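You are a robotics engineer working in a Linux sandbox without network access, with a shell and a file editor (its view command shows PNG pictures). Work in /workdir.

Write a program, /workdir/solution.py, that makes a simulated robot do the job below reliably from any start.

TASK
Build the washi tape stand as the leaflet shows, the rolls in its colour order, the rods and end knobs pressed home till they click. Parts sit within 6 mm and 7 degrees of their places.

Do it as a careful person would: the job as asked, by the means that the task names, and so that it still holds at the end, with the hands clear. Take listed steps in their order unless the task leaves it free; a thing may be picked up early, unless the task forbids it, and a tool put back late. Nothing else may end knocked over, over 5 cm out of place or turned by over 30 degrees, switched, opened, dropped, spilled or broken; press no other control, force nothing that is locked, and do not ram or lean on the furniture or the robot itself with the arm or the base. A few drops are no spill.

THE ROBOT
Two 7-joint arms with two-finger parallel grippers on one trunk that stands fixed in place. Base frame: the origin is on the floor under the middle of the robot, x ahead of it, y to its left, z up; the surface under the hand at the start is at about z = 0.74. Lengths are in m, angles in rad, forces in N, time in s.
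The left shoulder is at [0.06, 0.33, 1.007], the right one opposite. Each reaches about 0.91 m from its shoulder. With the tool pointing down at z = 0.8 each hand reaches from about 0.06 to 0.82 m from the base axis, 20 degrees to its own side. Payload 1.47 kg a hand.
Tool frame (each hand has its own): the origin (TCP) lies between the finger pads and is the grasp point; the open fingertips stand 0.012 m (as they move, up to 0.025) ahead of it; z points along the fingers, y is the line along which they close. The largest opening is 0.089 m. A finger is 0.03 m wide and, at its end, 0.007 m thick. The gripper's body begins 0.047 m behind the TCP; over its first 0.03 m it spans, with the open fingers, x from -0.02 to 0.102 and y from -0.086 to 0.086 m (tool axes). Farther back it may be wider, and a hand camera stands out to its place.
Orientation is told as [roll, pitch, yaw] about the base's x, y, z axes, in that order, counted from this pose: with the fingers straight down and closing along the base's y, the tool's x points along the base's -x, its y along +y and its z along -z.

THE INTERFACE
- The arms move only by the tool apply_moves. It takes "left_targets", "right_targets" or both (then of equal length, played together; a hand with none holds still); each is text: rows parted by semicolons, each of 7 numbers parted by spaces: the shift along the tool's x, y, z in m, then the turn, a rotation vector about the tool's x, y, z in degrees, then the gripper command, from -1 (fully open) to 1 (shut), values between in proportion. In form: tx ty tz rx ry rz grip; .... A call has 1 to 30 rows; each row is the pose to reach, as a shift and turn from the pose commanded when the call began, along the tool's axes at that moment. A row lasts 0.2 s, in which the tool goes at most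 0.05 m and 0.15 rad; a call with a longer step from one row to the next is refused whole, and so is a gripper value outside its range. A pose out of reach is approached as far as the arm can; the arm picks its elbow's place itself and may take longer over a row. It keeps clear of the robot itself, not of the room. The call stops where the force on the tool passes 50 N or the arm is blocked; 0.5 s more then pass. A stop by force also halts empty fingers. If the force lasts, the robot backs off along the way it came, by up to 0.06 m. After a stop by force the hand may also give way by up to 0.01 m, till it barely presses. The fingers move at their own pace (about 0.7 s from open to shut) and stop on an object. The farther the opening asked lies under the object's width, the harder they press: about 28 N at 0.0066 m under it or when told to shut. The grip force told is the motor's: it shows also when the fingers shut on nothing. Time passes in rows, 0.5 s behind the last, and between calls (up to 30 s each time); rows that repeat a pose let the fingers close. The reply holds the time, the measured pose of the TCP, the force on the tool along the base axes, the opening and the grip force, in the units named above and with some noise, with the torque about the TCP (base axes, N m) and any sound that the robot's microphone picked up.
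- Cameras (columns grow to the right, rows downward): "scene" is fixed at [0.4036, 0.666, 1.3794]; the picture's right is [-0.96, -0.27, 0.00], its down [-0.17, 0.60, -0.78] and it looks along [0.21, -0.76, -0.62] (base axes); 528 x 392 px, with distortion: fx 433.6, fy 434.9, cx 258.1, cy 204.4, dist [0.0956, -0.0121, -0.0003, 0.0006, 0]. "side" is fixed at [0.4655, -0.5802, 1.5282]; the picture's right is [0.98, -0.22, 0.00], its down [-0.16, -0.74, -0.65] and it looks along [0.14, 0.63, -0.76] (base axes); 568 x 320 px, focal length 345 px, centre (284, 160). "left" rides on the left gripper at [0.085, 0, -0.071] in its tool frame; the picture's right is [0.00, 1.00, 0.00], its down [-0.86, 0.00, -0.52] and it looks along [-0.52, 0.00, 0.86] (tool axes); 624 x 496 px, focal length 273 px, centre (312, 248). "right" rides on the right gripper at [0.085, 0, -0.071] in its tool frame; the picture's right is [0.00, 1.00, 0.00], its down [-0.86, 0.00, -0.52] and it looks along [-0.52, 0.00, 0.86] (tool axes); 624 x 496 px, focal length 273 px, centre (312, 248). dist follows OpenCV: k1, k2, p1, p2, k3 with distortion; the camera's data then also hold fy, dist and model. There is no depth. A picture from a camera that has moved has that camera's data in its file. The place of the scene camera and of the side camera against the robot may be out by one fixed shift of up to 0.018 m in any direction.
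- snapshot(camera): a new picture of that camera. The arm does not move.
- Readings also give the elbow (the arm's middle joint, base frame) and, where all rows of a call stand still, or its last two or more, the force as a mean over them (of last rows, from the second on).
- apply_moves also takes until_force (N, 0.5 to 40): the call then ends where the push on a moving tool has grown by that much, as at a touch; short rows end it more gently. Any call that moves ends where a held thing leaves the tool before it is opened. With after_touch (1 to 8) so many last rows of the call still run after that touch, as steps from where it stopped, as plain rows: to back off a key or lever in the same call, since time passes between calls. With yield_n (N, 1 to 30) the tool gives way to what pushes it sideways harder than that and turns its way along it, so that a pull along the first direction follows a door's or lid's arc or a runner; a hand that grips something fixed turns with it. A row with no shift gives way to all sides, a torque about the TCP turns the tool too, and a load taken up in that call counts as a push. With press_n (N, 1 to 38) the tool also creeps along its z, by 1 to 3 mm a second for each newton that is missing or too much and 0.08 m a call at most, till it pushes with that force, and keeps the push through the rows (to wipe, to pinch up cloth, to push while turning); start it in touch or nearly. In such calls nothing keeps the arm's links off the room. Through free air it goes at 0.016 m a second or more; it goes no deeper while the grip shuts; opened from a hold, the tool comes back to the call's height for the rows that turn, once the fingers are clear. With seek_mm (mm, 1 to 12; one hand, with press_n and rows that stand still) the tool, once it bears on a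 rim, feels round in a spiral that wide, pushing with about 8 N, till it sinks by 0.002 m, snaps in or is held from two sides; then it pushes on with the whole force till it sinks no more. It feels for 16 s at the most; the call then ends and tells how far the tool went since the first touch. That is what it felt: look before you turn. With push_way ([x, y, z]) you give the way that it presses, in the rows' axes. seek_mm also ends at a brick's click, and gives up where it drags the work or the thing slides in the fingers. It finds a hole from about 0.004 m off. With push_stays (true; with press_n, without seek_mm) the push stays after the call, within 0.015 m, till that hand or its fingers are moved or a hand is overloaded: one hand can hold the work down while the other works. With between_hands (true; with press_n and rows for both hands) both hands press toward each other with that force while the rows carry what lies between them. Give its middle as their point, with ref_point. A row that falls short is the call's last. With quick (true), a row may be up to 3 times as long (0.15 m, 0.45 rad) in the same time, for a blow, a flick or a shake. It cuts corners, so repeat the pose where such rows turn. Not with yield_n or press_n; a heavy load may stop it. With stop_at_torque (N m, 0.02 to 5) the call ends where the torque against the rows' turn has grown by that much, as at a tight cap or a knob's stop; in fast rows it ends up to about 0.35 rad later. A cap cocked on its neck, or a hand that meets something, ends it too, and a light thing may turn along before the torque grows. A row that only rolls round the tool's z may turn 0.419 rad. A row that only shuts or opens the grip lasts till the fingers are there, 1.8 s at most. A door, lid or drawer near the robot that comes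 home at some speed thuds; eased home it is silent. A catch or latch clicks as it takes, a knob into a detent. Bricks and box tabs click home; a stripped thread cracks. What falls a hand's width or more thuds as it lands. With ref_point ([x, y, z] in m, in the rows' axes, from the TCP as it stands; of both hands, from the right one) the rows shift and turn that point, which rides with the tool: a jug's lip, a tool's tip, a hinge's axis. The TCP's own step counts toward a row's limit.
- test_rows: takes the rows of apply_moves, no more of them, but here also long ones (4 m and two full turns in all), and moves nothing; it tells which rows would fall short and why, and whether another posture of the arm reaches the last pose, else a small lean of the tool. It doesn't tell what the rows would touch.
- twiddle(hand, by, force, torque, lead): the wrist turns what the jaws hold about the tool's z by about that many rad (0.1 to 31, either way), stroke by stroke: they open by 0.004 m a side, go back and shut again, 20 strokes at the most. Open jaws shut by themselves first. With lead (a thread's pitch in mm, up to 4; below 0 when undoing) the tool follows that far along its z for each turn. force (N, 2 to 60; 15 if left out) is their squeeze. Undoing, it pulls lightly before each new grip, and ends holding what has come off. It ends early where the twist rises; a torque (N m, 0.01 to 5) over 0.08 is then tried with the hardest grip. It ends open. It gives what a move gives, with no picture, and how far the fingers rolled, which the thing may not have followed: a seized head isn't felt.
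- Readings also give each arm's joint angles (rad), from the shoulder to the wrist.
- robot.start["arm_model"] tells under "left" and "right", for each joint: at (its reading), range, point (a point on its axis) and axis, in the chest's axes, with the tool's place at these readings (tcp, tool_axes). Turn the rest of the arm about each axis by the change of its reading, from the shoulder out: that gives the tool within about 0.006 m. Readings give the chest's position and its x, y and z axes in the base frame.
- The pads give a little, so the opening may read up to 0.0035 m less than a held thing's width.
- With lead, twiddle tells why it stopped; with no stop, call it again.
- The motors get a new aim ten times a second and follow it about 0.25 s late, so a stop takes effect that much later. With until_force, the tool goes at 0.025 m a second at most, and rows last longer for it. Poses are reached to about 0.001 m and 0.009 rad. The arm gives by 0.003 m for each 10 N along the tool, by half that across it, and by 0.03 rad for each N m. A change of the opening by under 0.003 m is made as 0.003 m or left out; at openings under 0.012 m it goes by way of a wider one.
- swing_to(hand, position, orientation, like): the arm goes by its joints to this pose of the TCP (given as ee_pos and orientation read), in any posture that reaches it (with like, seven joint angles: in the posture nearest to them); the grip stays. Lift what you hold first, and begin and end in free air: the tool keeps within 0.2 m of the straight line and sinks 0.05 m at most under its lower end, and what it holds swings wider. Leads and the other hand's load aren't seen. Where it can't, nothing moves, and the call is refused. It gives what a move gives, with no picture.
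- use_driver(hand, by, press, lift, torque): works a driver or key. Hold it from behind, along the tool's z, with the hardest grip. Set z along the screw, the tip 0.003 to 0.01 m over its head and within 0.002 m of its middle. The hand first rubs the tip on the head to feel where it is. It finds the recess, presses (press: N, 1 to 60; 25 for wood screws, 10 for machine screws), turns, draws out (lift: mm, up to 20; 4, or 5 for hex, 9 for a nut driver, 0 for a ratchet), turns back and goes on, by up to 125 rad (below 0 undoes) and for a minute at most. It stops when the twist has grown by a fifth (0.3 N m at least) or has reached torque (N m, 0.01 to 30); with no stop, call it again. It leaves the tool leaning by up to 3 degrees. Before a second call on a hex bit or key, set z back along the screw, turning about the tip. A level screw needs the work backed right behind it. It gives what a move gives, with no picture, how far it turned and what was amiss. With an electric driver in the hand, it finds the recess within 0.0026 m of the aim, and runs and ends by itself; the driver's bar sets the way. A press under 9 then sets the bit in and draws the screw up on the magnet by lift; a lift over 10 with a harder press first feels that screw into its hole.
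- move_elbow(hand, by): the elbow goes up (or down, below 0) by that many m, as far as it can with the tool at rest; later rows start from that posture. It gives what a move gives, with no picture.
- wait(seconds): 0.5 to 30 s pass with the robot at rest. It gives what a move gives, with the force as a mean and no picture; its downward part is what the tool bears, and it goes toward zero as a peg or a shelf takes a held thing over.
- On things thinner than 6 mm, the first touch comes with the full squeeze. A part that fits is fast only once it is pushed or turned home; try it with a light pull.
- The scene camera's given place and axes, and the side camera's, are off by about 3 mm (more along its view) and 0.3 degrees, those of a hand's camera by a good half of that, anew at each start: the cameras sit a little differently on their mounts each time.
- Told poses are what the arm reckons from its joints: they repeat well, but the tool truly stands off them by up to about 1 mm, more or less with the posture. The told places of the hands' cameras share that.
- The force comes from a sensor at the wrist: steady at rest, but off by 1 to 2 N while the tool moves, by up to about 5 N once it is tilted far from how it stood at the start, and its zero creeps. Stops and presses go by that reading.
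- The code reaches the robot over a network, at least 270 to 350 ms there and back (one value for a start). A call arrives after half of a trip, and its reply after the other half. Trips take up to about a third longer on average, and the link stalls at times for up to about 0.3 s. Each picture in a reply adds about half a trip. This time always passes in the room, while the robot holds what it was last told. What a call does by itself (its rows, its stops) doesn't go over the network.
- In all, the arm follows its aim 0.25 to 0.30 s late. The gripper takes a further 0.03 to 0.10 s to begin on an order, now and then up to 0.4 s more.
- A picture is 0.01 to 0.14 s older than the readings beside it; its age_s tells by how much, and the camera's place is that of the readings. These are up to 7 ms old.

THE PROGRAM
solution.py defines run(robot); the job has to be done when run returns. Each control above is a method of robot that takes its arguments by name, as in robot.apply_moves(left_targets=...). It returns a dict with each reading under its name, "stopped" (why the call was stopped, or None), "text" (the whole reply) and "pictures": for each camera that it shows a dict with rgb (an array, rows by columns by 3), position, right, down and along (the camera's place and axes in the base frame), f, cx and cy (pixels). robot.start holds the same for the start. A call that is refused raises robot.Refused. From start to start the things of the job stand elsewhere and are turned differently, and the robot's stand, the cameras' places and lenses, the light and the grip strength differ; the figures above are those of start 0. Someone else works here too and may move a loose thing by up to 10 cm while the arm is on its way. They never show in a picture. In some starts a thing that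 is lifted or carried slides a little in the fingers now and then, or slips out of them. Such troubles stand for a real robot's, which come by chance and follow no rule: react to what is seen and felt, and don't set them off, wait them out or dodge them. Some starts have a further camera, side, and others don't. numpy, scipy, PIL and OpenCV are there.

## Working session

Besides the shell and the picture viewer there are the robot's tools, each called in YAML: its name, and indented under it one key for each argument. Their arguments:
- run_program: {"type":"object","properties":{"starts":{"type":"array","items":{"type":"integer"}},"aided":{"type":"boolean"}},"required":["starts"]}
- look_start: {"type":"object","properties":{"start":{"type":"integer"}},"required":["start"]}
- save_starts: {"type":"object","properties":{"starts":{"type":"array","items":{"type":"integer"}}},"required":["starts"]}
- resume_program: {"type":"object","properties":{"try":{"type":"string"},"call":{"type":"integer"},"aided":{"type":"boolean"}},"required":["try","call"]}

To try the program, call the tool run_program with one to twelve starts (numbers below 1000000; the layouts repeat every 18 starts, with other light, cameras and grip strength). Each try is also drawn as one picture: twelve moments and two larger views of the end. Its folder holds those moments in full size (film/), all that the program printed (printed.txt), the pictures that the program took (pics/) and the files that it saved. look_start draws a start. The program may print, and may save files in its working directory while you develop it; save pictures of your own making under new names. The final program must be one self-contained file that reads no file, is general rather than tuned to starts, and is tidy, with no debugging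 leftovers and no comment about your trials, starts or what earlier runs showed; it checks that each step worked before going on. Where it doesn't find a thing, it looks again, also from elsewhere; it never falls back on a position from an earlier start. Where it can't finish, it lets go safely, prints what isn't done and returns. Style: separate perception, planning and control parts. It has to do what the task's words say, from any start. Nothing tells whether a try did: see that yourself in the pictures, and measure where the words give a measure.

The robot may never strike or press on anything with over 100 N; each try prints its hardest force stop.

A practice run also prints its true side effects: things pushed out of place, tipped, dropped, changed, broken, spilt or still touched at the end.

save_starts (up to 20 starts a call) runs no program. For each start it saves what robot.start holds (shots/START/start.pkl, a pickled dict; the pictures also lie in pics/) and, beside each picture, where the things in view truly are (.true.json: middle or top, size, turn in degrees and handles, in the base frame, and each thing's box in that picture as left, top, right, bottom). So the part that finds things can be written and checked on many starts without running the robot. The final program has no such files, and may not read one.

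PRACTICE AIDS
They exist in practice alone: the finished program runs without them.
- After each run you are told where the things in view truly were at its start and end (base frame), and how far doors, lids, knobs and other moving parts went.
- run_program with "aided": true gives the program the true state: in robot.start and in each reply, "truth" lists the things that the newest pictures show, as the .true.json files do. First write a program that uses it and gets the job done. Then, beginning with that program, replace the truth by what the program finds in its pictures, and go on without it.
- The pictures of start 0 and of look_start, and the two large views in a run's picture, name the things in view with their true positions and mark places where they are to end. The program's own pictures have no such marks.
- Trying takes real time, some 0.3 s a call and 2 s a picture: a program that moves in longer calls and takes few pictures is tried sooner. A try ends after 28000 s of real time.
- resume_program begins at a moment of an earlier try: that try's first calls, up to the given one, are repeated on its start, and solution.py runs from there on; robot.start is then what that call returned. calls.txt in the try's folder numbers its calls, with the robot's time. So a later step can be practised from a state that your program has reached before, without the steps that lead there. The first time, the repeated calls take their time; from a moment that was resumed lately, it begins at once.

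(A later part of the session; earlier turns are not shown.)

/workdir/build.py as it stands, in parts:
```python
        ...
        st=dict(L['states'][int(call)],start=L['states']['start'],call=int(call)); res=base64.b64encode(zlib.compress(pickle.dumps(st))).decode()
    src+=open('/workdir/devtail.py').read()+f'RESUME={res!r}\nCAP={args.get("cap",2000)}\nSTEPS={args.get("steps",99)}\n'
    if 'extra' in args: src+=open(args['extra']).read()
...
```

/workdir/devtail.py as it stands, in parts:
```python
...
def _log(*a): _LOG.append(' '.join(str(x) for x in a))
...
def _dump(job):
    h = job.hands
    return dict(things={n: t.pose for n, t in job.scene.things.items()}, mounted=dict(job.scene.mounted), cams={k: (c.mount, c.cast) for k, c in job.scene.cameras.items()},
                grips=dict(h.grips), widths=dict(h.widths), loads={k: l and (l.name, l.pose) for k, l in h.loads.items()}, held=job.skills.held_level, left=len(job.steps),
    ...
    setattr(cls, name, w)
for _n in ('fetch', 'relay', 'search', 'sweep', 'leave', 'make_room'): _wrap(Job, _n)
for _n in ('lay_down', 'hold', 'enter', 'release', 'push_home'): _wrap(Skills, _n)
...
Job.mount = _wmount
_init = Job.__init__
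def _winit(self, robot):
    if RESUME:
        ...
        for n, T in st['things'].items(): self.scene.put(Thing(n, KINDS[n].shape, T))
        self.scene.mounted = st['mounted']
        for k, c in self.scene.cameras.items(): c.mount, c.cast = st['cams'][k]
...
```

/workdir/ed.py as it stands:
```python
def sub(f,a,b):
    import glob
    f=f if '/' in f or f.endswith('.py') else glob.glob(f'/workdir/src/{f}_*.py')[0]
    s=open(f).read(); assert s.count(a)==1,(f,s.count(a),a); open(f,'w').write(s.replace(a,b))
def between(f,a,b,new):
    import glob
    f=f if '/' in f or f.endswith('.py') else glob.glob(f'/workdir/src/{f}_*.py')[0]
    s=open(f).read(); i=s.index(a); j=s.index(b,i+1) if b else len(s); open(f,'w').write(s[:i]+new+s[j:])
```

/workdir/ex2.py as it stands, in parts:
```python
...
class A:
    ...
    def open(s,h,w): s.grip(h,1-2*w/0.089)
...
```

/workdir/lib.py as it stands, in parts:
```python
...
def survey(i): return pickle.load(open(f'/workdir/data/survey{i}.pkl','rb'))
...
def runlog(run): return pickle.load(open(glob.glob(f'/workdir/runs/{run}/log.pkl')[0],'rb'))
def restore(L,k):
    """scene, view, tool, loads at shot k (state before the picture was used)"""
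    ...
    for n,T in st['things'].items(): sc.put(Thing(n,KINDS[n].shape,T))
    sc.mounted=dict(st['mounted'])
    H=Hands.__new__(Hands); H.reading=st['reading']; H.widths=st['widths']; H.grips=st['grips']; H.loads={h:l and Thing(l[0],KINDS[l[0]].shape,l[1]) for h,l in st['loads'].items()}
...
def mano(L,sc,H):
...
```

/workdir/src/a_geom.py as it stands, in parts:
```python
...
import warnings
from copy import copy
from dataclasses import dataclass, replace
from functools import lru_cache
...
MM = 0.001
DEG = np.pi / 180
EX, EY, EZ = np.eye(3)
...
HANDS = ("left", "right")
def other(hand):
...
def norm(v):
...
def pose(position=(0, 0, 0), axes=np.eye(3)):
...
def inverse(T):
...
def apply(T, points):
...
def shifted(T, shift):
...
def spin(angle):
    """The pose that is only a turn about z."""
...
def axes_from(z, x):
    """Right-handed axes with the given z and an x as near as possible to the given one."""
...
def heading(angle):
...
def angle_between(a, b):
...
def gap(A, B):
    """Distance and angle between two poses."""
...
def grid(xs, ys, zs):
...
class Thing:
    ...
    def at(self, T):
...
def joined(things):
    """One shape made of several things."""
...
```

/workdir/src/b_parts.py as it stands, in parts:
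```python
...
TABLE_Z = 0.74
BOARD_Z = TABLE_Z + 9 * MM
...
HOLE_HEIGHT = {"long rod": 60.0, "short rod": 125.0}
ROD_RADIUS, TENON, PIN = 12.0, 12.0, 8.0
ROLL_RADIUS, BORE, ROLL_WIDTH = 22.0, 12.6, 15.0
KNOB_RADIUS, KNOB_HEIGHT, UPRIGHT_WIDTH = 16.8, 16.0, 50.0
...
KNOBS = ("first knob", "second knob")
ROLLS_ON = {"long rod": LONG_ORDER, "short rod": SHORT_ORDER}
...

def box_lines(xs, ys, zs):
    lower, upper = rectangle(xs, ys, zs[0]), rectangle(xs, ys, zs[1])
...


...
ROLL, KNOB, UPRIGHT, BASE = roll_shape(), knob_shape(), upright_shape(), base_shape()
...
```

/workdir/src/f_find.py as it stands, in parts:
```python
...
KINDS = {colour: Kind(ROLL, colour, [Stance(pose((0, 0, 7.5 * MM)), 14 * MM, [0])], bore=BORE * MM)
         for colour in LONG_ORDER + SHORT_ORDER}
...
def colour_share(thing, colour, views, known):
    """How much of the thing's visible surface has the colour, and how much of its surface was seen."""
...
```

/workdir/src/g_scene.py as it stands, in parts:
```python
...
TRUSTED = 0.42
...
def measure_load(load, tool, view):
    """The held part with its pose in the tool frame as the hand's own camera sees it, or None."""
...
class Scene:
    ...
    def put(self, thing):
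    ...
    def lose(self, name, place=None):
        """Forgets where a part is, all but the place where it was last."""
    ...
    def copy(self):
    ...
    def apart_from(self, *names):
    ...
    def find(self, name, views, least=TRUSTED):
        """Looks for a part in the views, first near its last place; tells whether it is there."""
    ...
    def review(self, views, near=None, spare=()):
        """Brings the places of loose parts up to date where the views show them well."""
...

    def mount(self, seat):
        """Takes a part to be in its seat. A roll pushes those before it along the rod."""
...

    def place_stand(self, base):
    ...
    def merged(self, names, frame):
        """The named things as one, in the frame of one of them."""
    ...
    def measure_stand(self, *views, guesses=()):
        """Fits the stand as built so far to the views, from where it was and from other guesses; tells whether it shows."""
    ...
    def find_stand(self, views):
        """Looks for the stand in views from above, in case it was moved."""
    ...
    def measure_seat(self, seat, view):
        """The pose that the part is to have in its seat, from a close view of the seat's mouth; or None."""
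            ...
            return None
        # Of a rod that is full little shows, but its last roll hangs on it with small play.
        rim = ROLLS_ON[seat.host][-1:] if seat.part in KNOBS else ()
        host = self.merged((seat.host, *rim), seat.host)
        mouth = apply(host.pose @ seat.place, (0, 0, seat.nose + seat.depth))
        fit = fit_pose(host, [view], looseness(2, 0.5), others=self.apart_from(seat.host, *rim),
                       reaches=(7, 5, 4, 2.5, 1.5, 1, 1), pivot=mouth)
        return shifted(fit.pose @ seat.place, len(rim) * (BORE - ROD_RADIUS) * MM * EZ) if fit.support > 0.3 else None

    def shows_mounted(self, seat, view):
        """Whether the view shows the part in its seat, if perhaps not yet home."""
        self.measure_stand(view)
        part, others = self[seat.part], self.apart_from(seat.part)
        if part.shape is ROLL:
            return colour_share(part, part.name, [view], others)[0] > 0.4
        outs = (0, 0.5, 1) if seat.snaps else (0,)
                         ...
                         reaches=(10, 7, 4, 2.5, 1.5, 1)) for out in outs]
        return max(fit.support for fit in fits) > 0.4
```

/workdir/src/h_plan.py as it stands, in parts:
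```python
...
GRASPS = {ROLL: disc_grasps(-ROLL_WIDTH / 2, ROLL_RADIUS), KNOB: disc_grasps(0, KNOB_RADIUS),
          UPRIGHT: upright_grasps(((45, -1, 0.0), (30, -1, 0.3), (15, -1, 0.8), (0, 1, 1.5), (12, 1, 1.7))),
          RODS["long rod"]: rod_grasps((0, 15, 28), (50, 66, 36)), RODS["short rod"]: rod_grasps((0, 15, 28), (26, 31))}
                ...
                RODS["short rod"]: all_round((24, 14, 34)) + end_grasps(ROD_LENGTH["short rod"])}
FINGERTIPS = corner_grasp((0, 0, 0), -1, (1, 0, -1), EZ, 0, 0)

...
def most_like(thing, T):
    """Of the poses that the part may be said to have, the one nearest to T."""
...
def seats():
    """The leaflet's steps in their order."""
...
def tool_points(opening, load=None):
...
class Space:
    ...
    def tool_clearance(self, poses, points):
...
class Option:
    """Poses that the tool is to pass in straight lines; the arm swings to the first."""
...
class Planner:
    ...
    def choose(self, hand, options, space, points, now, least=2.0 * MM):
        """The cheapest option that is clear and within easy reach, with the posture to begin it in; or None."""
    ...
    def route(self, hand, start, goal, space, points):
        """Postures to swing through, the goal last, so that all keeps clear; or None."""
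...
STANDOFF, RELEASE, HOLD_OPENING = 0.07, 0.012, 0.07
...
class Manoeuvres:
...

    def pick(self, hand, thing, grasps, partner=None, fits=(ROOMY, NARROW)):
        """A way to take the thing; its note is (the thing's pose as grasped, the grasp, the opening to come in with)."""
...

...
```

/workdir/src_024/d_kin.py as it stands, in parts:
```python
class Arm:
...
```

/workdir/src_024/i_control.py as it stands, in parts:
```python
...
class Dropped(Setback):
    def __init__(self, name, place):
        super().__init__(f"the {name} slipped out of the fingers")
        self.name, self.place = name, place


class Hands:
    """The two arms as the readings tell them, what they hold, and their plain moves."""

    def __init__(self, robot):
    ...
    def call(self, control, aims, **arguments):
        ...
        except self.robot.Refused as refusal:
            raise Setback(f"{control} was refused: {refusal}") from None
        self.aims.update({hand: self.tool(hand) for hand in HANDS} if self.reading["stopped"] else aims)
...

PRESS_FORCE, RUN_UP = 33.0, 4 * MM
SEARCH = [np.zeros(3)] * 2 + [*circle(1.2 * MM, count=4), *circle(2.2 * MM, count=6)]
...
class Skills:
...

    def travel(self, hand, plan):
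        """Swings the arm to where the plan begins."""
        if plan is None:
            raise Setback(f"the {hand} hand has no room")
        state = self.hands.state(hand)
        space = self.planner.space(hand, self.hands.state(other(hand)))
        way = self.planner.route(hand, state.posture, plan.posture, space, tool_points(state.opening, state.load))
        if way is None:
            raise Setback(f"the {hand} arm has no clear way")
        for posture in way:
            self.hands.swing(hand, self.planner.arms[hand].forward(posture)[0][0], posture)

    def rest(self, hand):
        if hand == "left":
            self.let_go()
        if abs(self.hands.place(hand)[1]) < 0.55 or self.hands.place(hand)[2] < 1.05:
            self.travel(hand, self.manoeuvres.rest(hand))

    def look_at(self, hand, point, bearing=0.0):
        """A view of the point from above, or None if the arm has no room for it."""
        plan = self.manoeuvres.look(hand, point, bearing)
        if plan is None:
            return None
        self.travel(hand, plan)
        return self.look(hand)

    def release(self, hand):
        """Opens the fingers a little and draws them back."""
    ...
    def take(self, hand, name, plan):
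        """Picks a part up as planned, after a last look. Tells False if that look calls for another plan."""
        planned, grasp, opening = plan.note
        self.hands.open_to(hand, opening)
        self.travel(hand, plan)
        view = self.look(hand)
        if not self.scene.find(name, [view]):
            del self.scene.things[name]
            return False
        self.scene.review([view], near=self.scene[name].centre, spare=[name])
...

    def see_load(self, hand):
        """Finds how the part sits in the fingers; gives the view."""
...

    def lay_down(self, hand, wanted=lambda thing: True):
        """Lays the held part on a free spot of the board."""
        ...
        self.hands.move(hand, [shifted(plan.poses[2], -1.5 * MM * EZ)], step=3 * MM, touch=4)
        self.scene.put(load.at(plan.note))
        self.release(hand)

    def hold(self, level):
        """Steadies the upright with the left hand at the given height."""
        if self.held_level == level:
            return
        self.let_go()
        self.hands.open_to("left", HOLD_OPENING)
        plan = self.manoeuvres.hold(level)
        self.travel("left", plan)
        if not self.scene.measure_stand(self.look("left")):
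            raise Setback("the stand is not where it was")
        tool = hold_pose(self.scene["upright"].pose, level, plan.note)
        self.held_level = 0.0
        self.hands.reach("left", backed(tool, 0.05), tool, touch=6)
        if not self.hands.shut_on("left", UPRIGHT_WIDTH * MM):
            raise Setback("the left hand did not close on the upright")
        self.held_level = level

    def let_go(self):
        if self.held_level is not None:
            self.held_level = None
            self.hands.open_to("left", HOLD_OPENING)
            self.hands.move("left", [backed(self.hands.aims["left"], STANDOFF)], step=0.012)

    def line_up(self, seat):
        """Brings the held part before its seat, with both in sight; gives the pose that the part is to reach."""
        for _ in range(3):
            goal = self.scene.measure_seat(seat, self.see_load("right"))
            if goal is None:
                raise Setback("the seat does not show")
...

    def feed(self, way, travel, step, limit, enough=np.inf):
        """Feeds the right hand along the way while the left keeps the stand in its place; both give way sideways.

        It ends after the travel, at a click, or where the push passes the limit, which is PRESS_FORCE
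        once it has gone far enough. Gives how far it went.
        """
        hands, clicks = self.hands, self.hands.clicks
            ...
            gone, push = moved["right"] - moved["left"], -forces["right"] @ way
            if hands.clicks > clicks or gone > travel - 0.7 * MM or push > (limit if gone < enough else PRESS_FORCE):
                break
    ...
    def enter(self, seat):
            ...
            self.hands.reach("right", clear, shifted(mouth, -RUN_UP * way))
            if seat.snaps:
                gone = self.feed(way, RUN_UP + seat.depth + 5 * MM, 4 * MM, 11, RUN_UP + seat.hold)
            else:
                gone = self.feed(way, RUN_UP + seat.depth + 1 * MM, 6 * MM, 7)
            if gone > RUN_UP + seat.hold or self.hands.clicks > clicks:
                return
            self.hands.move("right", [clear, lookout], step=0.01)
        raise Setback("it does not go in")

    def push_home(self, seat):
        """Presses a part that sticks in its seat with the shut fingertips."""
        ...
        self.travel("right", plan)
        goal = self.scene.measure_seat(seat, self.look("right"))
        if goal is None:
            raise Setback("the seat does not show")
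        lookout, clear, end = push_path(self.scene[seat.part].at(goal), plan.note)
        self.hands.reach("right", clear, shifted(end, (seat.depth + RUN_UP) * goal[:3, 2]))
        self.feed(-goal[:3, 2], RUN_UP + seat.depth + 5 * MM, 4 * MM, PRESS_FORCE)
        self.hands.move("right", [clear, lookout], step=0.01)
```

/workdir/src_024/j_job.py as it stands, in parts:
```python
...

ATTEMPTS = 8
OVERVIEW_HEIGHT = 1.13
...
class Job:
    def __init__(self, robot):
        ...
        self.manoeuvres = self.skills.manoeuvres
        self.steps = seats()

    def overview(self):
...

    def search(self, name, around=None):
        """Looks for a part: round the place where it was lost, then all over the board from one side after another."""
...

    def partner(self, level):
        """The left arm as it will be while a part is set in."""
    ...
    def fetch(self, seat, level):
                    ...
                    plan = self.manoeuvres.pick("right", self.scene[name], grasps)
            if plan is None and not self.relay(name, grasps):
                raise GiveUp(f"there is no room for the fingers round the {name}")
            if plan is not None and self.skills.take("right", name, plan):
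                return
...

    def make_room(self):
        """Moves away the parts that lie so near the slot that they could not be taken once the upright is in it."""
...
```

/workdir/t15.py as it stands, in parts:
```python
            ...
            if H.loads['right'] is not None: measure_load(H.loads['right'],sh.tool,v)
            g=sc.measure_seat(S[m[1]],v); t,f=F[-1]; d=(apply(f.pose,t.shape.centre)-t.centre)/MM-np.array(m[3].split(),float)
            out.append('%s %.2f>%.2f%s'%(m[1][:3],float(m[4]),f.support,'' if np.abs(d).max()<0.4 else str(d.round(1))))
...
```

```bash
cd /workdir && cat > e4.py <<'E'
from ed import *
sub('g','''        fit = fit_pose(host, [view], looseness(2, 0.5), others=self.apart_from(seat.host, *rim),
                       reaches=(7, 5, 4, 2.5, 1.5, 1, 1), pivot=mouth)
''','''        fits = [fit_pose(host.at(shifted(host.pose, shift)), [view], looseness(2, 0.5), others=self.apart_from(seat.host, *rim),
                         reaches=(4, 4, 2.5, 1.5, 1, 1), pivot=mouth + shift)
                for shift in grid((0, -2, 2), [0], (0, -2, 2, -4)) * MM]
        fit = max(fits, key=lambda fit: fit.support)
''')
E
python3 e4.py; sed -i 's/t,f=F\[-1\]; d=(apply(f.pose,t.shape.centre)-t.centre)/t=F[-12][0]; f=max([x[1] for x in F[-12:]],key=lambda f:f.support); d=(apply(f.pose,t.shape.centre)-t.centre)/' t15.py; export OMP_NUM_THREADS=1; python3 t15.py 024_start{2,7,17,3} > o1.txt & python3 t15.py 024_start{1,8,10,14,5} > o2.txt; wait; cat o1.txt o2.txt | sed 's/<[0-9.]*>//g'
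```

```text
024_start2 upr 0.98>0.98 upr 0.97>0.97  lon 0.83>0.83 sho 0.78>0.79 sho 0.92>0.92 red 0.88>0.92[-0.  -0.7  0.2]  ora 0.78>0.79  yel 0.81>0.81 yel 0.89>0.93[ 0.  -0.9  0.1]  gre 0.73>0.74  blu 0.77>0.81[-0.  -0.4  0. ]  pur 0.80>0.81[-0.  -0.5  0.1]  pin 0.84>0.84  tea 0.85>0.86  bla 0.76>0.78[ 0.  -0.5  0.1]  fir 0.43>0.86[-0.4 -2.1 -1.6] sec 0.17>0.83[-0.5 -2.6 -2.4] sec 0.17>0.82[-0.6 -2.3 -2.5] sec 0.23>0.83[-0.6 -2.2 -2.3] sec 0.27>0.82[-0.6 -2.4 -2.4] sec 0.25>0.83[-0.4 -2.3 -2.3] sec 0.34>0.83[-0.5 -2.1 -1.7]
024_start7 upr 0.93>0.93  lon 0.97>0.97[ 0.  -0.1 -4. ] sho 0.86>0.88[ 0.  -0.8  0.4] red 0.84>0.84  ora 0.64>0.68  yel 0.80>0.80 yel 0.81>0.90[-0.  -1.4  0.3] yel 0.51>0.65[-0.1 -1.9 -0.4]  gre 0.85>0.86  blu 0.75>0.77[-0.1 -0.5  0.2]  pur 0.75>0.76  pin 0.82>0.84[-0.  -0.6  0.2]  tea 0.82>0.82  bla 0.68>0.71  fir 0.62>0.85[-0.2 -1.2 -1.1] sec 0.55>0.83[-0.2  0.3 -1. ]
024_start17 upr 0.98>0.99  lon 0.93>0.96[-0.  0. -2.] sho 0.86>0.87 red 0.81>0.83[-0.1 -0.7  0.2]  ora 0.84>0.87[ 0.  -0.7  0.3]  yel 0.83>0.86[-0.  -1.1  0.3]  gre 0.81>0.83[-0.1 -0.9  0.3]  blu 0.79>0.81[ 0.  -1.   0.3]  pur 0.77>0.78[-0.  -0.8  0.3]  pin 0.85>0.85  tea 0.83>0.84[-0.  -0.6  0.2]  bla 0.77>0.80[-0.  -0.8  0.2]  fir 0.77>0.87[-0.5 -0.2 -1.2] sec 0.22>0.82[ 0.1 -2.6 -2.1] sec 0.29>0.82[ 0.1 -2.4 -2.2] sec 0.31>0.82[ 0.1 -2.4 -2.2]
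024_start3 upr 0.99>0.99  lon 0.98>0.98 sho 0.82>0.87[-0.2 -1.1  0.5] red 0.83>0.85[-0.  -0.5  0.2]  ora 0.82>0.85[ 0.1 -0.5  0.2] ora 0.85>0.91[ 0.1 -1.1  0.2]  yel 0.48>0.58[ 1.3  0.9 -2.6] 
024_start1 upr 0.98>0.98  lon 0.98>0.98 sho 0.76>0.78[ 0.1 -0.1  3.6] red 0.81>0.82 
024_start8 upr 0.98>0.98  lon 0.90>0.90 sho 0.86>0.92[ 0.  -1.   0.5] sho 0.93>0.94 red 0.43>0.90[-0.5 -0.5  1.9]  ora 0.84>0.85[ 0.  -1.   0.4]  yel 0.85>0.86[ 0.  -0.7  0.2]  gre 0.85>0.85[-0.  -0.6  0.2]  blu 0.86>0.86 
024_start10 upr 0.94>0.94  lon 0.98>0.98[ 0.1 -0.1 -4. ] sho 0.82>0.81 sho 0.90>0.92[ 0.1 -0.5  0.1] sho 0.92>0.93 red 0.41>0.90[-0.3 -0.2  2.2]  ora 0.71>0.73 ora 0.85>0.88[ 0.  -0.6  0. ] ora 0.48>0.60[ 0.6 -1.8  1.9] ora 0.64>0.87[-0.3 -2.5  0.5] 
024_start14 upr 0.98>0.98  lon 0.98>0.98 sho 0.92>0.94[-0.1 -0.7  0.3] red 0.79>0.81 
024_start5 upr 0.98>0.98  lon 0.89>0.89 sho 0.90>0.83 sho 0.80>0.83[-0.  -0.2 -4. ] sho 0.80>0.81[ 0.   0.1 -3.9]
```

```bash
cd /workdir && cat > e5.py <<'E'
from ed import *
between('g','        # Of a rod that is full','    def shows_mounted','''        # A rod's end is plainest to see by the last roll on it, which hangs there with small play.
        rim = [colour for colour in ROLLS_ON.get(seat.host, ()) if colour in self.mounted and colour != seat.part][-1:]
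        sunk = [shifted(self[colour].pose, (ROD_RADIUS - BORE) * MM * EZ) for colour in rim]
        host = self[seat.host]
        target = Thing(seat.host, joined([host.at(pose()), *[Thing("rim", ROLL, inverse(host.pose) @ T) for T in sunk]]), host.pose)
        mouth = apply(host.pose @ seat.place, (0, 0, seat.nose + seat.depth))
        fits = [fit_pose(target.at(shifted(host.pose, shift)), [view], looseness(2, 0.5), others=self.apart_from(seat.host, *rim),
                         reaches=(4, 4, 2.5, 1.5, 1, 1), pivot=mouth + shift)
                for shift in grid((0, -2, 2), [0], (0, -2, 2, -4)) * MM]
        fit = max(fits, key=lambda fit: fit.support - 15 * gap(fit.pose, host.pose)[0])
        return fit.pose @ seat.place if fit.support > 0.3 else None

''')
E
python3 e5.py; sed -i 's/key=lambda f:f.support)/key=lambda f:f.support-15*gap(f.pose,t.pose)[0])/' t15.py; export OMP_NUM_THREADS=1; python3 t15.py 024_start{2,7,17,3} > o1.txt & python3 t15.py 024_start{1,8,10,14,5} > o2.txt; wait; cat o1.txt o2.txt | sed 's/<[0-9.]*>//g'
```

```text
024_start2 upr 0.98>0.98 upr 0.97>0.97  lon 0.83>0.83 sho 0.78>0.79 sho 0.92>0.92 red 0.88>0.92[-0.  -0.7  0.2]  ora 0.78>0.76[-0.3  1.3  0.1]  yel 0.81>0.87 yel 0.89>0.92[-0.1 -0.4  0.2]  gre 0.73>0.80[ 0.1  1.8 -0.3]  blu 0.77>0.82[-0.3  0.6 -0.2]  pur 0.80>0.78[-0.   1.8 -0. ]  pin 0.84>0.84  tea 0.85>0.86[-0.1 -0.8  0.1]  bla 0.76>0.81  fir 0.43>0.85[-0.4 -2.1 -1. ] sec 0.17>0.83[-0.5 -2.5 -1.9] sec 0.17>0.82[-0.6 -2.3 -1.9] sec 0.23>0.83[-0.6 -2.5 -1.7] sec 0.27>0.82[-0.6 -2.6 -1.8] sec 0.25>0.83[-0.4 -2.2 -1.8] sec 0.34>0.83[-0.5 -2.1 -1.1]
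024_start7 upr 0.93>0.93  lon 0.97>0.97 sho 0.86>0.88[ 0.  -0.8  0.4] red 0.84>0.84  ora 0.64>0.82[-0.2 -0.9 -0.1]  yel 0.80>0.87[-0.1  0.7 -0.1] yel 0.81>0.91[-0.2 -1.1  0.2] yel 0.51>0.74[-0.2 -0.7 -0.2]  gre 0.85>0.74[-0.1 -3.3 -1. ]  blu 0.75>0.84[ 0.   0.7 -0. ]  pur 0.75>0.76[-0.3  1.5  0.1]  pin 0.82>0.84[-0.  -0.6  0.2]  tea 0.82>0.88[ 0.1 -0.6  0.2]  bla 0.68>0.82[-0.1 -0.6  0. ]  fir 0.62>0.87[-0.2 -1.4 -0.5] sec 0.55>0.84[-0.2  0.3 -0.4]
024_start17 upr 0.98>0.99  lon 0.93>0.96[-0.  0. -2.] sho 0.86>0.87 red 0.81>0.83[-0.1 -0.7  0.2]  ora 0.84>0.88  yel 0.83>0.90  gre 0.81>0.88  blu 0.79>0.78[-0.3  1.7 -0.2]  pur 0.77>0.82[0.2 0.6 0.3]  pin 0.85>0.85  tea 0.83>0.83[-0.2 -0.8  0.2]  bla 0.77>0.87[-0.1 -0.5  0.2]  fir 0.77>0.87[-0.5 -0.1 -0.6] sec 0.22>0.83[ 0.1 -2.5 -1.6] sec 0.29>0.83[ 0.1 -2.6 -1.6] sec 0.31>0.83[ 0.1 -2.2 -1.6]
024_start3 upr 0.99>0.99  lon 0.98>0.98 sho 0.82>0.87[-0.2 -1.1  0.5] red 0.83>0.85[-0.  -0.5  0.2]  ora 0.82>0.82[0.4 1.  0.1] ora 0.85>0.88[ 0.3 -0.5  0.2]  yel 0.48>0.68[ 0.2 -6.  -1.8] 
024_start1 upr 0.98>0.98  lon 0.98>0.98 sho 0.76>0.77 red 0.81>0.82 
024_start8 upr 0.98>0.98  lon 0.90>0.90 sho 0.86>0.92[ 0.  -1.   0.5] sho 0.93>0.94 red 0.43>0.90[-0.5 -0.5  1.9]  ora 0.84>0.90[ 0.3 -1.7  0.4]  yel 0.85>0.78[-0.2  2.5 -0.3]  gre 0.85>0.83[ 0.1  1.7 -0.4]  blu 0.86>0.87[-0.1  0.7  0. ] 
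024_start10 upr 0.94>0.94  lon 0.98>0.98 sho 0.82>0.81 sho 0.90>0.92[ 0.1 -0.5  0.1] sho 0.92>0.93 red 0.41>0.90[-0.3 -0.2  2.2]  ora 0.71>0.80[-0.2 -0.8 -0.5] ora 0.85>0.85[-0.1 -1.7 -0.1] ora 0.48>0.64[0.  1.1 1.6] ora 0.64>0.60[-0.6  3.6 -0.3] 
024_start14 upr 0.98>0.98  lon 0.98>0.98 sho 0.92>0.94[-0.1 -0.7  0.3] red 0.79>0.81 
024_start5 upr 0.98>0.98  lon 0.89>0.89 sho 0.90>0.83 sho 0.80>0.82 sho 0.80>0.80
```

```bash
cd /workdir && cat > e6.py <<'E'
from ed import *
between('g',"        # A rod's end is plainest",'    def shows_mounted','''        # Of a rod that is full little shows, but its last roll hangs on it with small play.
        rim = ROLLS_ON[seat.host][-1:] if seat.part in KNOBS else ()
        host = self.merged((seat.host, *rim), seat.host)
        mouth = apply(host.pose @ seat.place, (0, 0, seat.nose + seat.depth))
        fits = [fit_pose(host.at(shifted(host.pose, shift)), [view], looseness(2, 0.5), others=self.apart_from(seat.host, *rim),
                         reaches=(4, 4, 2.5, 1.5, 1, 1), pivot=mouth + shift)
                for shift in grid((0, -2, 2), [0], (0, -2, 2, -4)) * MM]
        fit = max(fits, key=lambda fit: fit.support - 15 * gap(fit.pose, host.pose)[0])
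        return shifted(fit.pose @ seat.place, len(rim) * (BORE - ROD_RADIUS) * MM * EZ) if fit.support > 0.3 else None

''')
# ---- planning: lay down
between('h','    def lay_down',None,'''    def lay_down(self, hand, load, width, wanted):
        """A way to lay the held part on a free spot, if possible one where it is as wanted; the note is its pose there."""
        options, first = [], None
        for rank, stance in enumerate(KINDS[load.name].stances):
            for (spot, cost), angle in product(self.free_spots(load.name), np.arange(12) * 30 * DEG):
                T = pose(spot + 1.0 * MM * EZ) @ spin(angle) @ stance.rest
                options.append(Option(cost + rank, pick_path(T @ inverse(load.pose))[::-1], T))
        options = [option for option in options if option.poses[0][2, 2] < -0.3]
        for _ in range(14):
            plan = self.choose(hand, options, (width, width + RELEASE), ignore=[load.name], harmless=SUPPORTS)
            first = first or plan
            if plan is None or wanted(load.at(plan.note)):
                return plan or first
            laid = load.at(plan.note)
            options = [option for option in options if angle_between(option.note[:3, 2], laid.pose[:3, 2]) > 40 * DEG
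                       or norm(load.at(option.note).centre - laid.centre) > 0.06]
        return first


''')
# ---- control
sub('i','''    def __init__(self, name, place):
        super().__init__(f"the {name} slipped out of the fingers")
        self.name, self.place = name, place
''','''    def __init__(self, name, place):
        super().__init__(f"the {name} slipped out of the fingers")
        self.name, self.place = name, place


class Refusal(Setback):
    """The robot would not do a move."""
''')
sub('i','raise Setback(f"{control} was refused','raise Refusal(f"{control} was refused')
between('i','    def travel','    def rest','''    def travel(self, hand, plan):
        """Swings the arm to where the plan begins, by another way if the robot will not go the first."""
        if plan is None:
            raise Setback(f"the {hand} hand has no room")
        if hand == "left":
            self.let_go()
        for _ in range(4):
            state, space = self.hands.state(hand), self.planner.space(hand, self.hands.state(other(hand)))
            way = self.planner.route(hand, state.posture, plan.posture, space, tool_points(state.opening, state.load))
            if way is None:
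                break
            if all(self.swing(hand, posture) for posture in way):
                return
        raise Setback(f"the {hand} arm has no clear way")

    def swing(self, hand, posture):
        """Tells whether the arm took the posture."""
        try:
            self.hands.swing(hand, self.planner.arms[hand].forward(posture)[0][0], posture)
            if np.abs(self.hands.state(hand).posture - posture).max() < 0.4:
                return True
        except Refusal:
            pass
        self.planner.refused[hand].append(posture)
        return False

''')
sub('i','''        planned, grasp, opening = plan.note
        self.hands.open_to(hand, opening)
''','''        planned, grasp, opening = plan.note
        if hand == "left":
            self.let_go()
        self.hands.open_to(hand, opening)
''')
sub('i','''            del self.scene.things[name]
            return False''','''            self.scene.lose(name)
            return False''')
between('i','    def see_load','    def hold','''    def see_load(self, hand, view):
        """Finds how the part sits in the fingers; tells whether it shows there."""
        load = measure_load(self.hands.loads[hand], self.hands.tool(hand), view)
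        if load is not None:
            self.hands.loads[hand] = load
        return load is not None

    def lay_down(self, hand, wanted=lambda thing: True):
        """Lays the held part on a free spot of the board."""
        self.see_load(hand, self.look(hand))
        load = self.hands.loads[hand]
        load = load.at(most_like(load, inverse(self.hands.tool(hand)) @ self.grasped))
        plan = self.manoeuvres.lay_down(hand, load, self.hands.widths[hand], wanted)
        self.travel(hand, plan)
        self.hands.move(hand, [shifted(plan.poses[2], -1.5 * MM * EZ)], step=4 * MM, touch=4)
        self.scene.put(load.at(self.hands.tool(hand) @ load.pose))
        self.release(hand)

'''.replace('''        load = load.at(most_like(load, inverse(self.hands.tool(hand)) @ self.grasped))
''','').replace('self.scene.put(load.at(self.hands.tool(hand) @ load.pose))','self.scene.put(load.at(plan.note))'))
between('i','    def hold','    def line_up','''    def hold(self, level):
        """Steadies the upright with the left hand at the given height."""
        if self.held_level == level:
            return
        self.let_go()
        self.hands.open_to("left", HOLD_OPENING)
        plan = self.manoeuvres.hold(level)
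        self.travel("left", plan)
        if not self.scene.measure_stand(self.look("left")):
            raise Setback("the stand is not where it was")
        tool = hold_pose(self.scene["upright"].pose, level, plan.note)
        self.held_level = level
        if not (self.hands.move("left", [backed(tool, 0.05), tool], touch=6) and self.hands.shut_on("left", UPRIGHT_WIDTH * MM)):
            self.let_go()
            raise Setback("the left hand did not get hold of the upright")

    def let_go(self):
        if self.held_level is not None:
            self.held_level = None
            self.hands.open_to("left", HOLD_OPENING)
            self.hands.move("left", [backed(self.hands.aims["left"], STANDOFF)], step=0.012)

''')
sub('i','''            goal = self.scene.measure_seat(seat, self.see_load("right"))
            if goal is None:''','''            view = self.look("right")
            if not self.see_load("right", view):
                raise Setback("it does not show in the fingers")
            goal = self.scene.measure_seat(seat, view)
            if goal is None:''')
sub('i','''    def feed(self, way, travel, step, limit, enough=np.inf):
        """Feeds the right hand along the way while the left keeps the stand in its place; both give way sideways.

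        It ends after the travel, at a click, or where the push passes the limit, which is PRESS_FORCE
        once it has gone far enough. Gives how far it went.
        """''','''    def feed(self, way, travel, step, limits, enough=0.0):
        """Feeds the right hand along the way while the left keeps the stand in its place; both give way sideways.

        It ends after the travel, at a click, or where the push passes a limit: the first of the two,
        or the second once it has gone far enough. Gives how far it went.
        """''')
sub('i','push > (limit if gone < enough else PRESS_FORCE)','push > limits[int(gone > enough)]')
sub('i','''            if seat.snaps:
                gone = self.feed(way, RUN_UP + seat.depth + 5 * MM, 4 * MM, 11, RUN_UP + seat.hold)
            else:
                gone = self.feed(way, RUN_UP + seat.depth + 1 * MM, 6 * MM, 7)
''','''            beyond, step, limits = (5 * MM, 4 * MM, SNAP_LIMITS) if seat.snaps else (1 * MM, 6 * MM, SLIDE_LIMITS)
            gone = self.feed(way, RUN_UP + seat.depth + beyond, step, limits, RUN_UP + seat.hold)
''')
sub('i','PRESS_FORCE, RUN_UP = 33.0, 4 * MM','''RUN_UP = 4 * MM
SLIDE_LIMITS, SNAP_LIMITS = (7.0, 12.0), (11.0, 33.0)''')
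between('i','        goal = self.scene.measure_seat(seat, self.look("right"))','        lookout, clear, end','''        goal = self.scene.measure_seat(seat, self.look("right"))
        if goal is None:
            raise Setback("the seat does not show")
''')
sub('i','4 * MM, PRESS_FORCE)','4 * MM, SNAP_LIMITS)')
E
python3 e6.py; grep -n "limit\b" src/i_control.py
```

```text
283:        It ends after the travel, at a click, or where the push passes a limit: the first of the two,
```

```bash
cd /workdir && cat > e7.py <<'E'
from ed import *
sub('i','''class Refusal(Setback):''','''class Misfit(Setback):
    """The part sits in the fingers so that it cannot be set in; it has to be taken anew."""


class Refusal(Setback):''')
sub('i','raise Setback("it does not show in the fingers")','raise Misfit("it does not show in the fingers")')
sub('i','raise Setback("it does not go in")','raise Misfit("it does not go in")')
sub('j','ATTEMPTS = 8','ATTEMPTS = 10')
sub('j','''        self.steps = seats()
''','''        self.steps, self.clicks_before = seats(), 0
''')
between('j','    def search','    def partner','''    def search(self, name):
        """Looks for a part: round the place where it was lost, then all over the board from one side after another."""
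        views = []
        if name in self.scene.lost:
            place = np.append(self.scene.lost[name][:2], BOARD_Z)
            hand = "left" if place[1] > 0.15 else "right"
            self.skills.rest(other(hand))
            views = [self.skills.look_at(hand, place, bearing) for bearing in (-35 * DEG, 35 * DEG)]
        for bearing in (0, 70 * DEG, -70 * DEG, None):
            views = [view for view in views if view is not None]
            if views and self.scene.find(name, views, TRUSTED + 0.1 * (bearing is not None)):
                return self.scene.review(views, spare=[name])
            if bearing is not None:
                views += self.sweep(bearing)
                self.scene.review(views, spare=[name])
        raise GiveUp(f"the {name} was not found")

''')
sub('j','''            if plan is None and not self.relay(name, grasps):
                raise GiveUp(f"there is no room for the fingers round the {name}")
''','''            if plan is None and not self.relay(name, grasps) and not self.clear_round(name):
                raise Setback("there is no room for the fingers round it")
''')
sub('j','''    def make_room(self):''','''    def clear_round(self, name):
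        """Moves away a loose part that lies close by; tells whether there was one that could be."""
        distances = {each: norm(self.scene[each].centre - self.scene[name].centre) - self.scene[each].shape.radius
                     for each in LOOSE_PARTS if each in self.scene.things and each not in (name, *self.scene.mounted)}
        near = [each for each in sorted(distances, key=distances.get) if distances[each] < 0.06]
        return any(self.relay(each, GRASPS[self.scene[each].shape]) for each in near)

    def make_room(self):''')
between('j','    def mount',None,'''    def steadying_level(self, seat):
        """The height at which the left hand is to hold the upright in this step, if at all."""
        return seat.level or (None if seat.host == "base" else self.skills.held_level or HOLE_HEIGHT["short rod"] * MM)

    def set_in(self, seat):
        """Takes the part, sets it into its seat and lets go of it."""
        if self.hands.loads["right"] is None:
            if seat.host == "base":
                self.make_room()
            self.fetch(seat, self.steadying_level(seat))
        level = self.steadying_level(seat)
        plan = self.manoeuvres.seat(seat, self.hands.loads["right"].pose, self.hands.widths["right"], self.partner(level))
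        if plan is None:
            raise Misfit("it cannot be set in as it is held")
        self.skills.travel("right", plan)
        if level is not None:
            self.skills.hold(level)
        self.clicks_before = self.hands.clicks
        with suppress(Dropped):
            self.skills.enter(seat)
        self.scene.mount(seat)
        self.skills.release("right")

    def mount(self, seat):
        """One step of the leaflet, with its check: a click where one is due, else a look."""
        if seat.part not in self.scene.mounted:
            self.set_in(seat)
        if seat.snaps and self.hands.clicks > self.clicks_before:
            return
        if not self.skills.check(seat):
            self.scene.lose(seat.part)
            raise Setback("it is not on the stand")
        if seat.snaps:
            self.skills.hold(seat.level)
            self.skills.push_home(seat)
            if self.hands.clicks == self.clicks_before:
                raise Setback("it did not click")

    def regroup(self, seat, setback, count):
        """Gets ready for another attempt: with more room, with free hands and, now and then, with a fresh look at all."""
        afresh = count % 3 == 0
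        if count > 1 and self.hands.loads["left"] is None:
            self.skills.rest("left")
        for hand, load in self.hands.loads.items():
            if load is not None and (afresh or isinstance(setback, Misfit) or (hand, load.name) != ("right", seat.part)):
                self.skills.lay_down(hand)
        if afresh:
            views = self.sweep()
            self.scene.find_stand(views)
            self.scene.review(views)

    def carry_out(self, seat):
        last = None
        for count in range(ATTEMPTS):
            try:
                if last is not None:
                    self.regroup(seat, last, count)
                return self.mount(seat)
            except Setback as setback:
                print(f"{seat.part}: {setback}")
                last = setback
                if isinstance(setback, Dropped):
                    self.scene.lose(setback.name, setback.place)
        raise GiveUp(f"the {seat.part} could not be put in its place")

    def build(self):
        self.survey()
        while self.steps:
            self.carry_out(self.steps[0])
            self.steps.pop(0)

    def leave(self):
        """Lets go of the stand, lays down what is still held and takes both hands away."""
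        with suppress(Setback):
            self.skills.let_go()
        for hand in HANDS:
            with suppress(Setback):
                if self.hands.loads[hand] is not None:
                    self.skills.lay_down(hand)
            with suppress(Setback):
                if self.hands.loads[hand] is not None:
                    self.skills.lower(hand, shifted(self.hands.aims[hand], (TABLE_Z - self.hands.place(hand)[2]) * EZ))
            with suppress(Setback):
                if "board" in self.scene.things:
                    self.skills.rest(hand)


def run(robot):
    job = Job(robot)
    try:
        job.build()
        print("The stand is built.")
    except Exception as reason:
        print(f"Stopped: {reason}. Not done: {', '.join(seat.part for seat in job.steps)}.")
    job.leave()


''')
sub('a','from copy import copy\n','from contextlib import suppress\nfrom copy import copy\n')
sub('i','''        self.hands.move(hand, [shifted(plan.poses[2], -1.5 * MM * EZ)], step=4 * MM, touch=4)
        self.scene.put(load.at(plan.note))
        self.release(hand)
''','''        self.lower(hand, shifted(plan.poses[2], -1.5 * MM * EZ))
        self.scene.put(load.at(plan.note))

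    def lower(self, hand, tool):
        """Goes down to the pose, or till the held part touches, and lets go."""
        self.hands.move(hand, [tool], step=4 * MM, touch=4)
        self.release(hand)
''')
sub('i','''    def push_home(self, seat):''','''    def check(self, seat):
        """Whether the part shows in its seat, from where the right hand is or else from before the seat."""
        if self.scene.shows_mounted(seat, self.look("right")):
            return True
        self.travel("right", self.manoeuvres.inspect(seat))
        return self.scene.shows_mounted(seat, self.look("right"))

    def push_home(self, seat):''')
sub('h','''    def pick(self, hand''','''    def inspect(self, seat):
        """The right hand's camera on a part in its seat, from before the stand and a little above."""
        mount, stand, options = self.scene.cameras["right"].mount, self.scene["base"].pose[:3, :3], []
        for dip, veer, distance in product((30, 45), (15, -15, 30, -30), (0.18, 0.22)):
            along = stand @ (np.cos(dip * DEG) * heading((90 + veer) * DEG) - np.sin(dip * DEG) * EZ)
            camera = pose(self.scene[seat.part].centre - distance * along, axes_from(along, np.cross(EZ, along)))
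            options.append(Option(dip / 30 + abs(veer) / 30 + 10 * distance, [camera @ inverse(mount)]))
        return self.choose("right", options, [self.states("right").opening], least=10 * MM)

    def pick(self, hand''')
# dev
sub('devtail.py',"for _n in ('fetch', 'relay', 'search', 'sweep', 'leave', 'make_room')","for _n in ('fetch', 'relay', 'search', 'sweep', 'leave', 'make_room', 'clear_round', 'regroup')")
sub('devtail.py',"""_init = Job.__init__
""","""_build = Job.build
def _wbuild(self):
    try: return _build(self)
    except Exception as e:
        if not isinstance(e, (GiveUp, Setback)): _log(_tb.format_exc()); print(_tb.format_exc()[-500:])
        raise
Job.build = _wbuild
_init = Job.__init__
""")
sub('devtail.py',"mounted=dict(job.scene.mounted), ","mounted=dict(job.scene.mounted), lost=dict(job.scene.lost), ")
sub('devtail.py',"self.scene.mounted = st['mounted']","self.scene.mounted = st['mounted']; self.scene.lost = st.get('lost', {})")
sub('lib.py',"sc.mounted=dict(st['mounted'])","sc.mounted=dict(st['mounted']); sc.lost=dict(st.get('lost',{}))")
E
python3 e7.py; cat > t16.py <<'E'
from lib import *
import re
S={s.part:s for s in seats()}
for r in sys.argv[1:]:
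    L=runlog(r); lines=open(f'runs/{r}/log.txt').read().split('\n'); shot=None; out=[]
    for l in lines:
        m=re.match(r'\s+shot (\d+)',l)
        if m: shot=int(m[1])
        m=re.match(r'\s+-> measure_seat (.*?) (base|upright|long rod|short rod) d\[(.*?)\].* s([\d.]+)',l)
        if m:
            sc,v,H,sh=restore(L,shot); s=S[m[1]]
            if H.loads['right'] is not None: measure_load(H.loads['right'],sh.tool,v)
            sc.measure_stand(v); sc.mount(s); p=sc[s.part]; o=sc.apart_from(s.part)
            if p.shape is ROLL: out.append('%s %.2f'%(m[1][:3],colour_share(p,p.name,[v],o)[0]))
            else:
                out.append('%s %s'%(m[1][:3],[round(fit_pose(p.at(p.pose@pose(x*s.depth*EZ)),[v],looseness(2,2),others=o,reaches=(10,7,4,2.5,1.5,1)).support,2).item() if 1 else 0 for x in (0,.5,1)]))
                pl=mano(L,sc,H).inspect(s); out.append('' if pl else 'NOINSPECT')
    print(r,' '.join(out),flush=True)
E
sed -i 's/round(fit_pose\(.*\).support,2).item()/float(round(fit_pose\1.support,2))/' t16.py
export OMP_NUM_THREADS=1; python3 t16.py 024_start{2,7} > o1.txt & python3 t16.py 024_start{17,8,5} > o2.txt; wait; cat o1.txt o2.txt
```

```text
024_start2 upr [0.09, 0.06, 0.25]  upr [0.28, 0.07, 0.15]  lon [0.0, 0.0, 0.0]  sho [0.17, 0.54, 0.99]  sho [0.0, 0.43, 0.4]  red 0.00 ora 0.00 yel 0.00 yel 0.00 gre 0.00 blu 0.00 pur 0.01 pin 0.04 tea 0.00 bla 0.00 fir [0.28, 0.24, 0.27]  sec [0.38, 0.37, 0.28]  sec [0.39, 0.32, 0.28]  sec [0.43, 0.31, 0.26]  sec [0.44, 0.3, 0.26]  sec [0.42, 0.27, 0.28]  sec [0.42, 0.25, 0.26] 
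024_start7 upr [0.19, 0.19, 0.23]  lon [0.0, 0.0, 0.0]  sho [0.0, 0.59, 0.0]  red 0.00 ora 0.00 yel 0.00 yel 0.00 yel 0.00 gre 0.00 blu 0.00 pur 0.01 pin 0.04 tea 0.00 bla 0.00 fir [0.32, 0.27, 0.31]  sec [0.36, 0.27, 0.28] 
024_start17 upr [0.0, 0.0, 0.0]  lon [0.92, 0.0, 0.07]  sho [0.0, 0.0, 0.0]  red 0.00 ora 0.00 yel 0.00 gre 0.00 blu 0.00 pur 0.01 pin 0.05 tea 0.00 bla 0.00 fir [0.23, 0.26, 0.29]  sec [0.41, 0.32, 0.29]  sec [0.36, 0.33, 0.26]  sec [0.45, 0.31, 0.26] 
024_start8 upr [0.22, 0.2, 0.21]  lon [0.0, 0.0, 0.0]  sho [0.0, 0.0, 0.0]  sho [0.09, 0.4, 0.37]  red 0.00 ora 0.00 yel 0.00 gre 0.00 blu 0.00
024_start5 upr [0.22, 0.24, 0.72]  lon [0.0, 0.0, 0.0]  sho [0.64, 0.43, 0.39]  sho [0.0, 0.02, 0.04]  sho [0.02, 0.03, 0.01] 
```

```bash
cd /workdir && cat > e8.py <<'E'
from ed import *
sub('g','[view], others)[0] > 0.4','[view], others)[0] > 0.5')
sub('g','return max(fit.support for fit in fits) > 0.4','return any(fit.support > 0.55 and fit.count > 40 for fit in fits)')
E
python3 e8.py; python3 -m pyflakes --version 2>/dev/null; python3 build.py cap=1800 && cat > t17.py <<'E'
from lib import *
L=runlog('024_start0'); 
for k in range(8,20):
    sc,v,H,sh=restore(L,k)
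    if H.loads[sh.hand] is not None:
        t=time.time(); l=measure_load(H.loads[sh.hand],sh.tool,v); print(k,sh.hand,l.name,(l.centre-H.loads[sh.hand].centre)/MM,time.time()-t)
        if k<12:
            M=mano(L,sc,H); t=time.time(); p=M.lay_down(sh.hand,l,H.widths[sh.hand],lambda x:False); print(p and p.note[:3,3],time.time()-t)
L=runlog('024_start5'); sc,v,H,sh=restore(L,19); l=measure_load(H.loads['right'],sh.tool,v); print(l and (l.pose, H.loads['right'].pose))
L=runlog('024_start7'); sc,v,H,sh=restore(L,8); vs=[restore(L,k)[1] for k in range(4,8)]; b=sc['base'].pose.copy(); sc.place_stand(shifted(b,(0.03,-0.06,0))); print(sc.find_stand(vs),(sc['base'].pose-b)[:3,3])
E
OMP_NUM_THREADS=1 python3 t17.py
```

```text
9 left short rod [-0.15   -0.0157  0.7543] 0.04874253273010254
None 1.3347465991973877
11 right upright [0.2954 0.001  0.5696] 0.05239248275756836
[0.6067 0.0304 0.7578] 2.508826971054077
14 left long rod [ 0.3812  0.089  -0.9867] 0.03458046913146973
17 right long rod [-2.8419 -0.0721  0.9072] 0.5434801578521729
(array([[-0.8545,  0.0019,  0.5194, -0.009 ],
       [ 0.0003,  1.    , -0.0031,  0.0001],
       [-0.5194, -0.0024, -0.8545,  0.0568],
       [ 0.    ,  0.    ,  0.    ,  1.    ]]), array([[-0.4695,  0.    ,  0.8829, -0.0232],
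       [ 0.    ,  1.    ,  0.    ,  0.    ],
       [-0.8829,  0.    , -0.4695,  0.0339],
       [ 0.    ,  0.    ,  0.    ,  1.    ]]))
True [-0.0004 -0.0001  0.    ]
```

```bash
cd /workdir && cat > t18.py <<'E'
from lib import *
L=runlog('024_start0'); sc,v,H,sh=restore(L,9); l=measure_load(H.loads['left'],sh.tool,v); M=mano(L,sc,H)
print(l.pose, H.widths); print(sc['base'].pose[:3,3], [(s.round(2),round(c,2)) for s,c in M.free_spots(l.name)])
rest=KINDS[l.name].stances[0].rest; sp=M.planner.space('left',H.state('right'),[l.name],SUPPORTS); w=H.widths['left']
pts=np.vstack([tool_points(o) for o in (w,w+RELEASE)])
for s,c in M.free_spots(l.name)[:5]:
    print([round(1000*sp.tool_clearance(pick_path(pose(s+MM*EZ)@spin(a*30*DEG)@rest@inverse(l.pose)),pts).min(),1).item() for a in range(12)])
E
sed -i 's/\[round(1000\*\(.*\),1).item() for/[float(round(1000*\1,1)) for/' t18.py; OMP_NUM_THREADS=1 python3 t18.py
```

```text
[[ 0.4996 -0.      0.8663 -0.012 ]
 [ 0.0001  1.     -0.     -0.    ]
 [-0.8663  0.0001  0.4996  0.0121]
 [ 0.      0.      0.      1.    ]] {'left': 0.024, 'right': None}
[0.6999 0.0496 0.749 ] [(array([ 0.57, -0.09,  0.75]), np.float64(1.3)), (array([ 0.61, -0.09,  0.75]), np.float64(1.97)), (array([ 0.59, -0.23,  0.75]), np.float64(2.0)), (array([ 0.67, -0.23,  0.75]), np.float64(2.36)), (array([ 0.65, -0.09,  0.75]), np.float64(2.39)), (array([ 0.69, -0.19,  0.75]), np.float64(2.45)), (array([ 0.63, -0.23,  0.75]), np.float64(2.84)), (array([ 0.67, -0.13,  0.75]), np.float64(3.35))]
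[0.5, 0.5, 0.5, 0.5, 0.5, 0.5, 0.5, 0.5, 0.5, 0.5, 0.5, 0.5]
[0.5, 0.5, 0.5, 0.5, 0.5, 0.5, 0.5, 0.5, 0.5, 0.5, 0.5, 0.5]
[0.5, 0.5, 0.5, 0.5, 0.5, 0.5, 0.5, 0.5, 0.5, 0.5, 0.5, 0.5]
[0.5, 0.5, 0.5, 0.5, 0.5, 0.5, 0.5, 0.5, 0.5, 0.5, 0.5, 0.5]
[0.5, 0.5, 0.5, 0.5, 0.5, 0.5, 0.5, 0.5, 0.5, 0.5, 0.5, 0.5]
```

```bash
cd /workdir && cat > e9.py <<'E'
from ed import *
between('h','        options, first = [], None','        for _ in range(14)','''        rest = KINDS[load.name].stances[0].rest
        if (rest @ inverse(load.pose))[2, 2] > -0.3:
            rest = TURNING_RESTS.get(load.shape, rest)
        hand_points = np.vstack([tool_points(width), tool_points(width + RELEASE)])
        height = max(1 * MM, 1.2 * MM - apply(rest @ inverse(load.pose), hand_points)[:, 2].min())
        options, first = [], None
        for (spot, cost), angle in product(self.free_spots(load.name), np.arange(12) * 30 * DEG):
            T = pose(spot + height * EZ) @ spin(angle) @ rest
            options.append(Option(cost, pick_path(T @ inverse(load.pose))[::-1], T))
''')
sub('h','''FINGERTIPS = ''','''# A part that lies the wrong way up is turned over in two goes, between which it rests like this.
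TURNING_RESTS = {KNOB: on_edge(KNOB_RADIUS, KNOB_HEIGHT / 2), UPRIGHT: pose()}
FINGERTIPS = ''')
sub('b','''def box_lines''','''def on_edge(radius, middle):
    """The pose over a spot of a disc that stands on its rim; `middle` is where along its z it is half way."""
    return pose((-middle * MM, 0, radius * MM), axes_from(EX, -EZ))


def box_lines''')
E
python3 e9.py; OMP_NUM_THREADS=1 python3 t17.py | head -4;  python3 build.py cap=1800
```

```text
9 left short rod [-0.15   -0.0157  0.7543] 0.050499916076660156
[ 0.5697 -0.0659  0.7626] 9.460032224655151
11 right upright [0.2954 0.001  0.5696] 0.05216050148010254
[0.6067 0.0304 0.7578] 2.027891159057617
```

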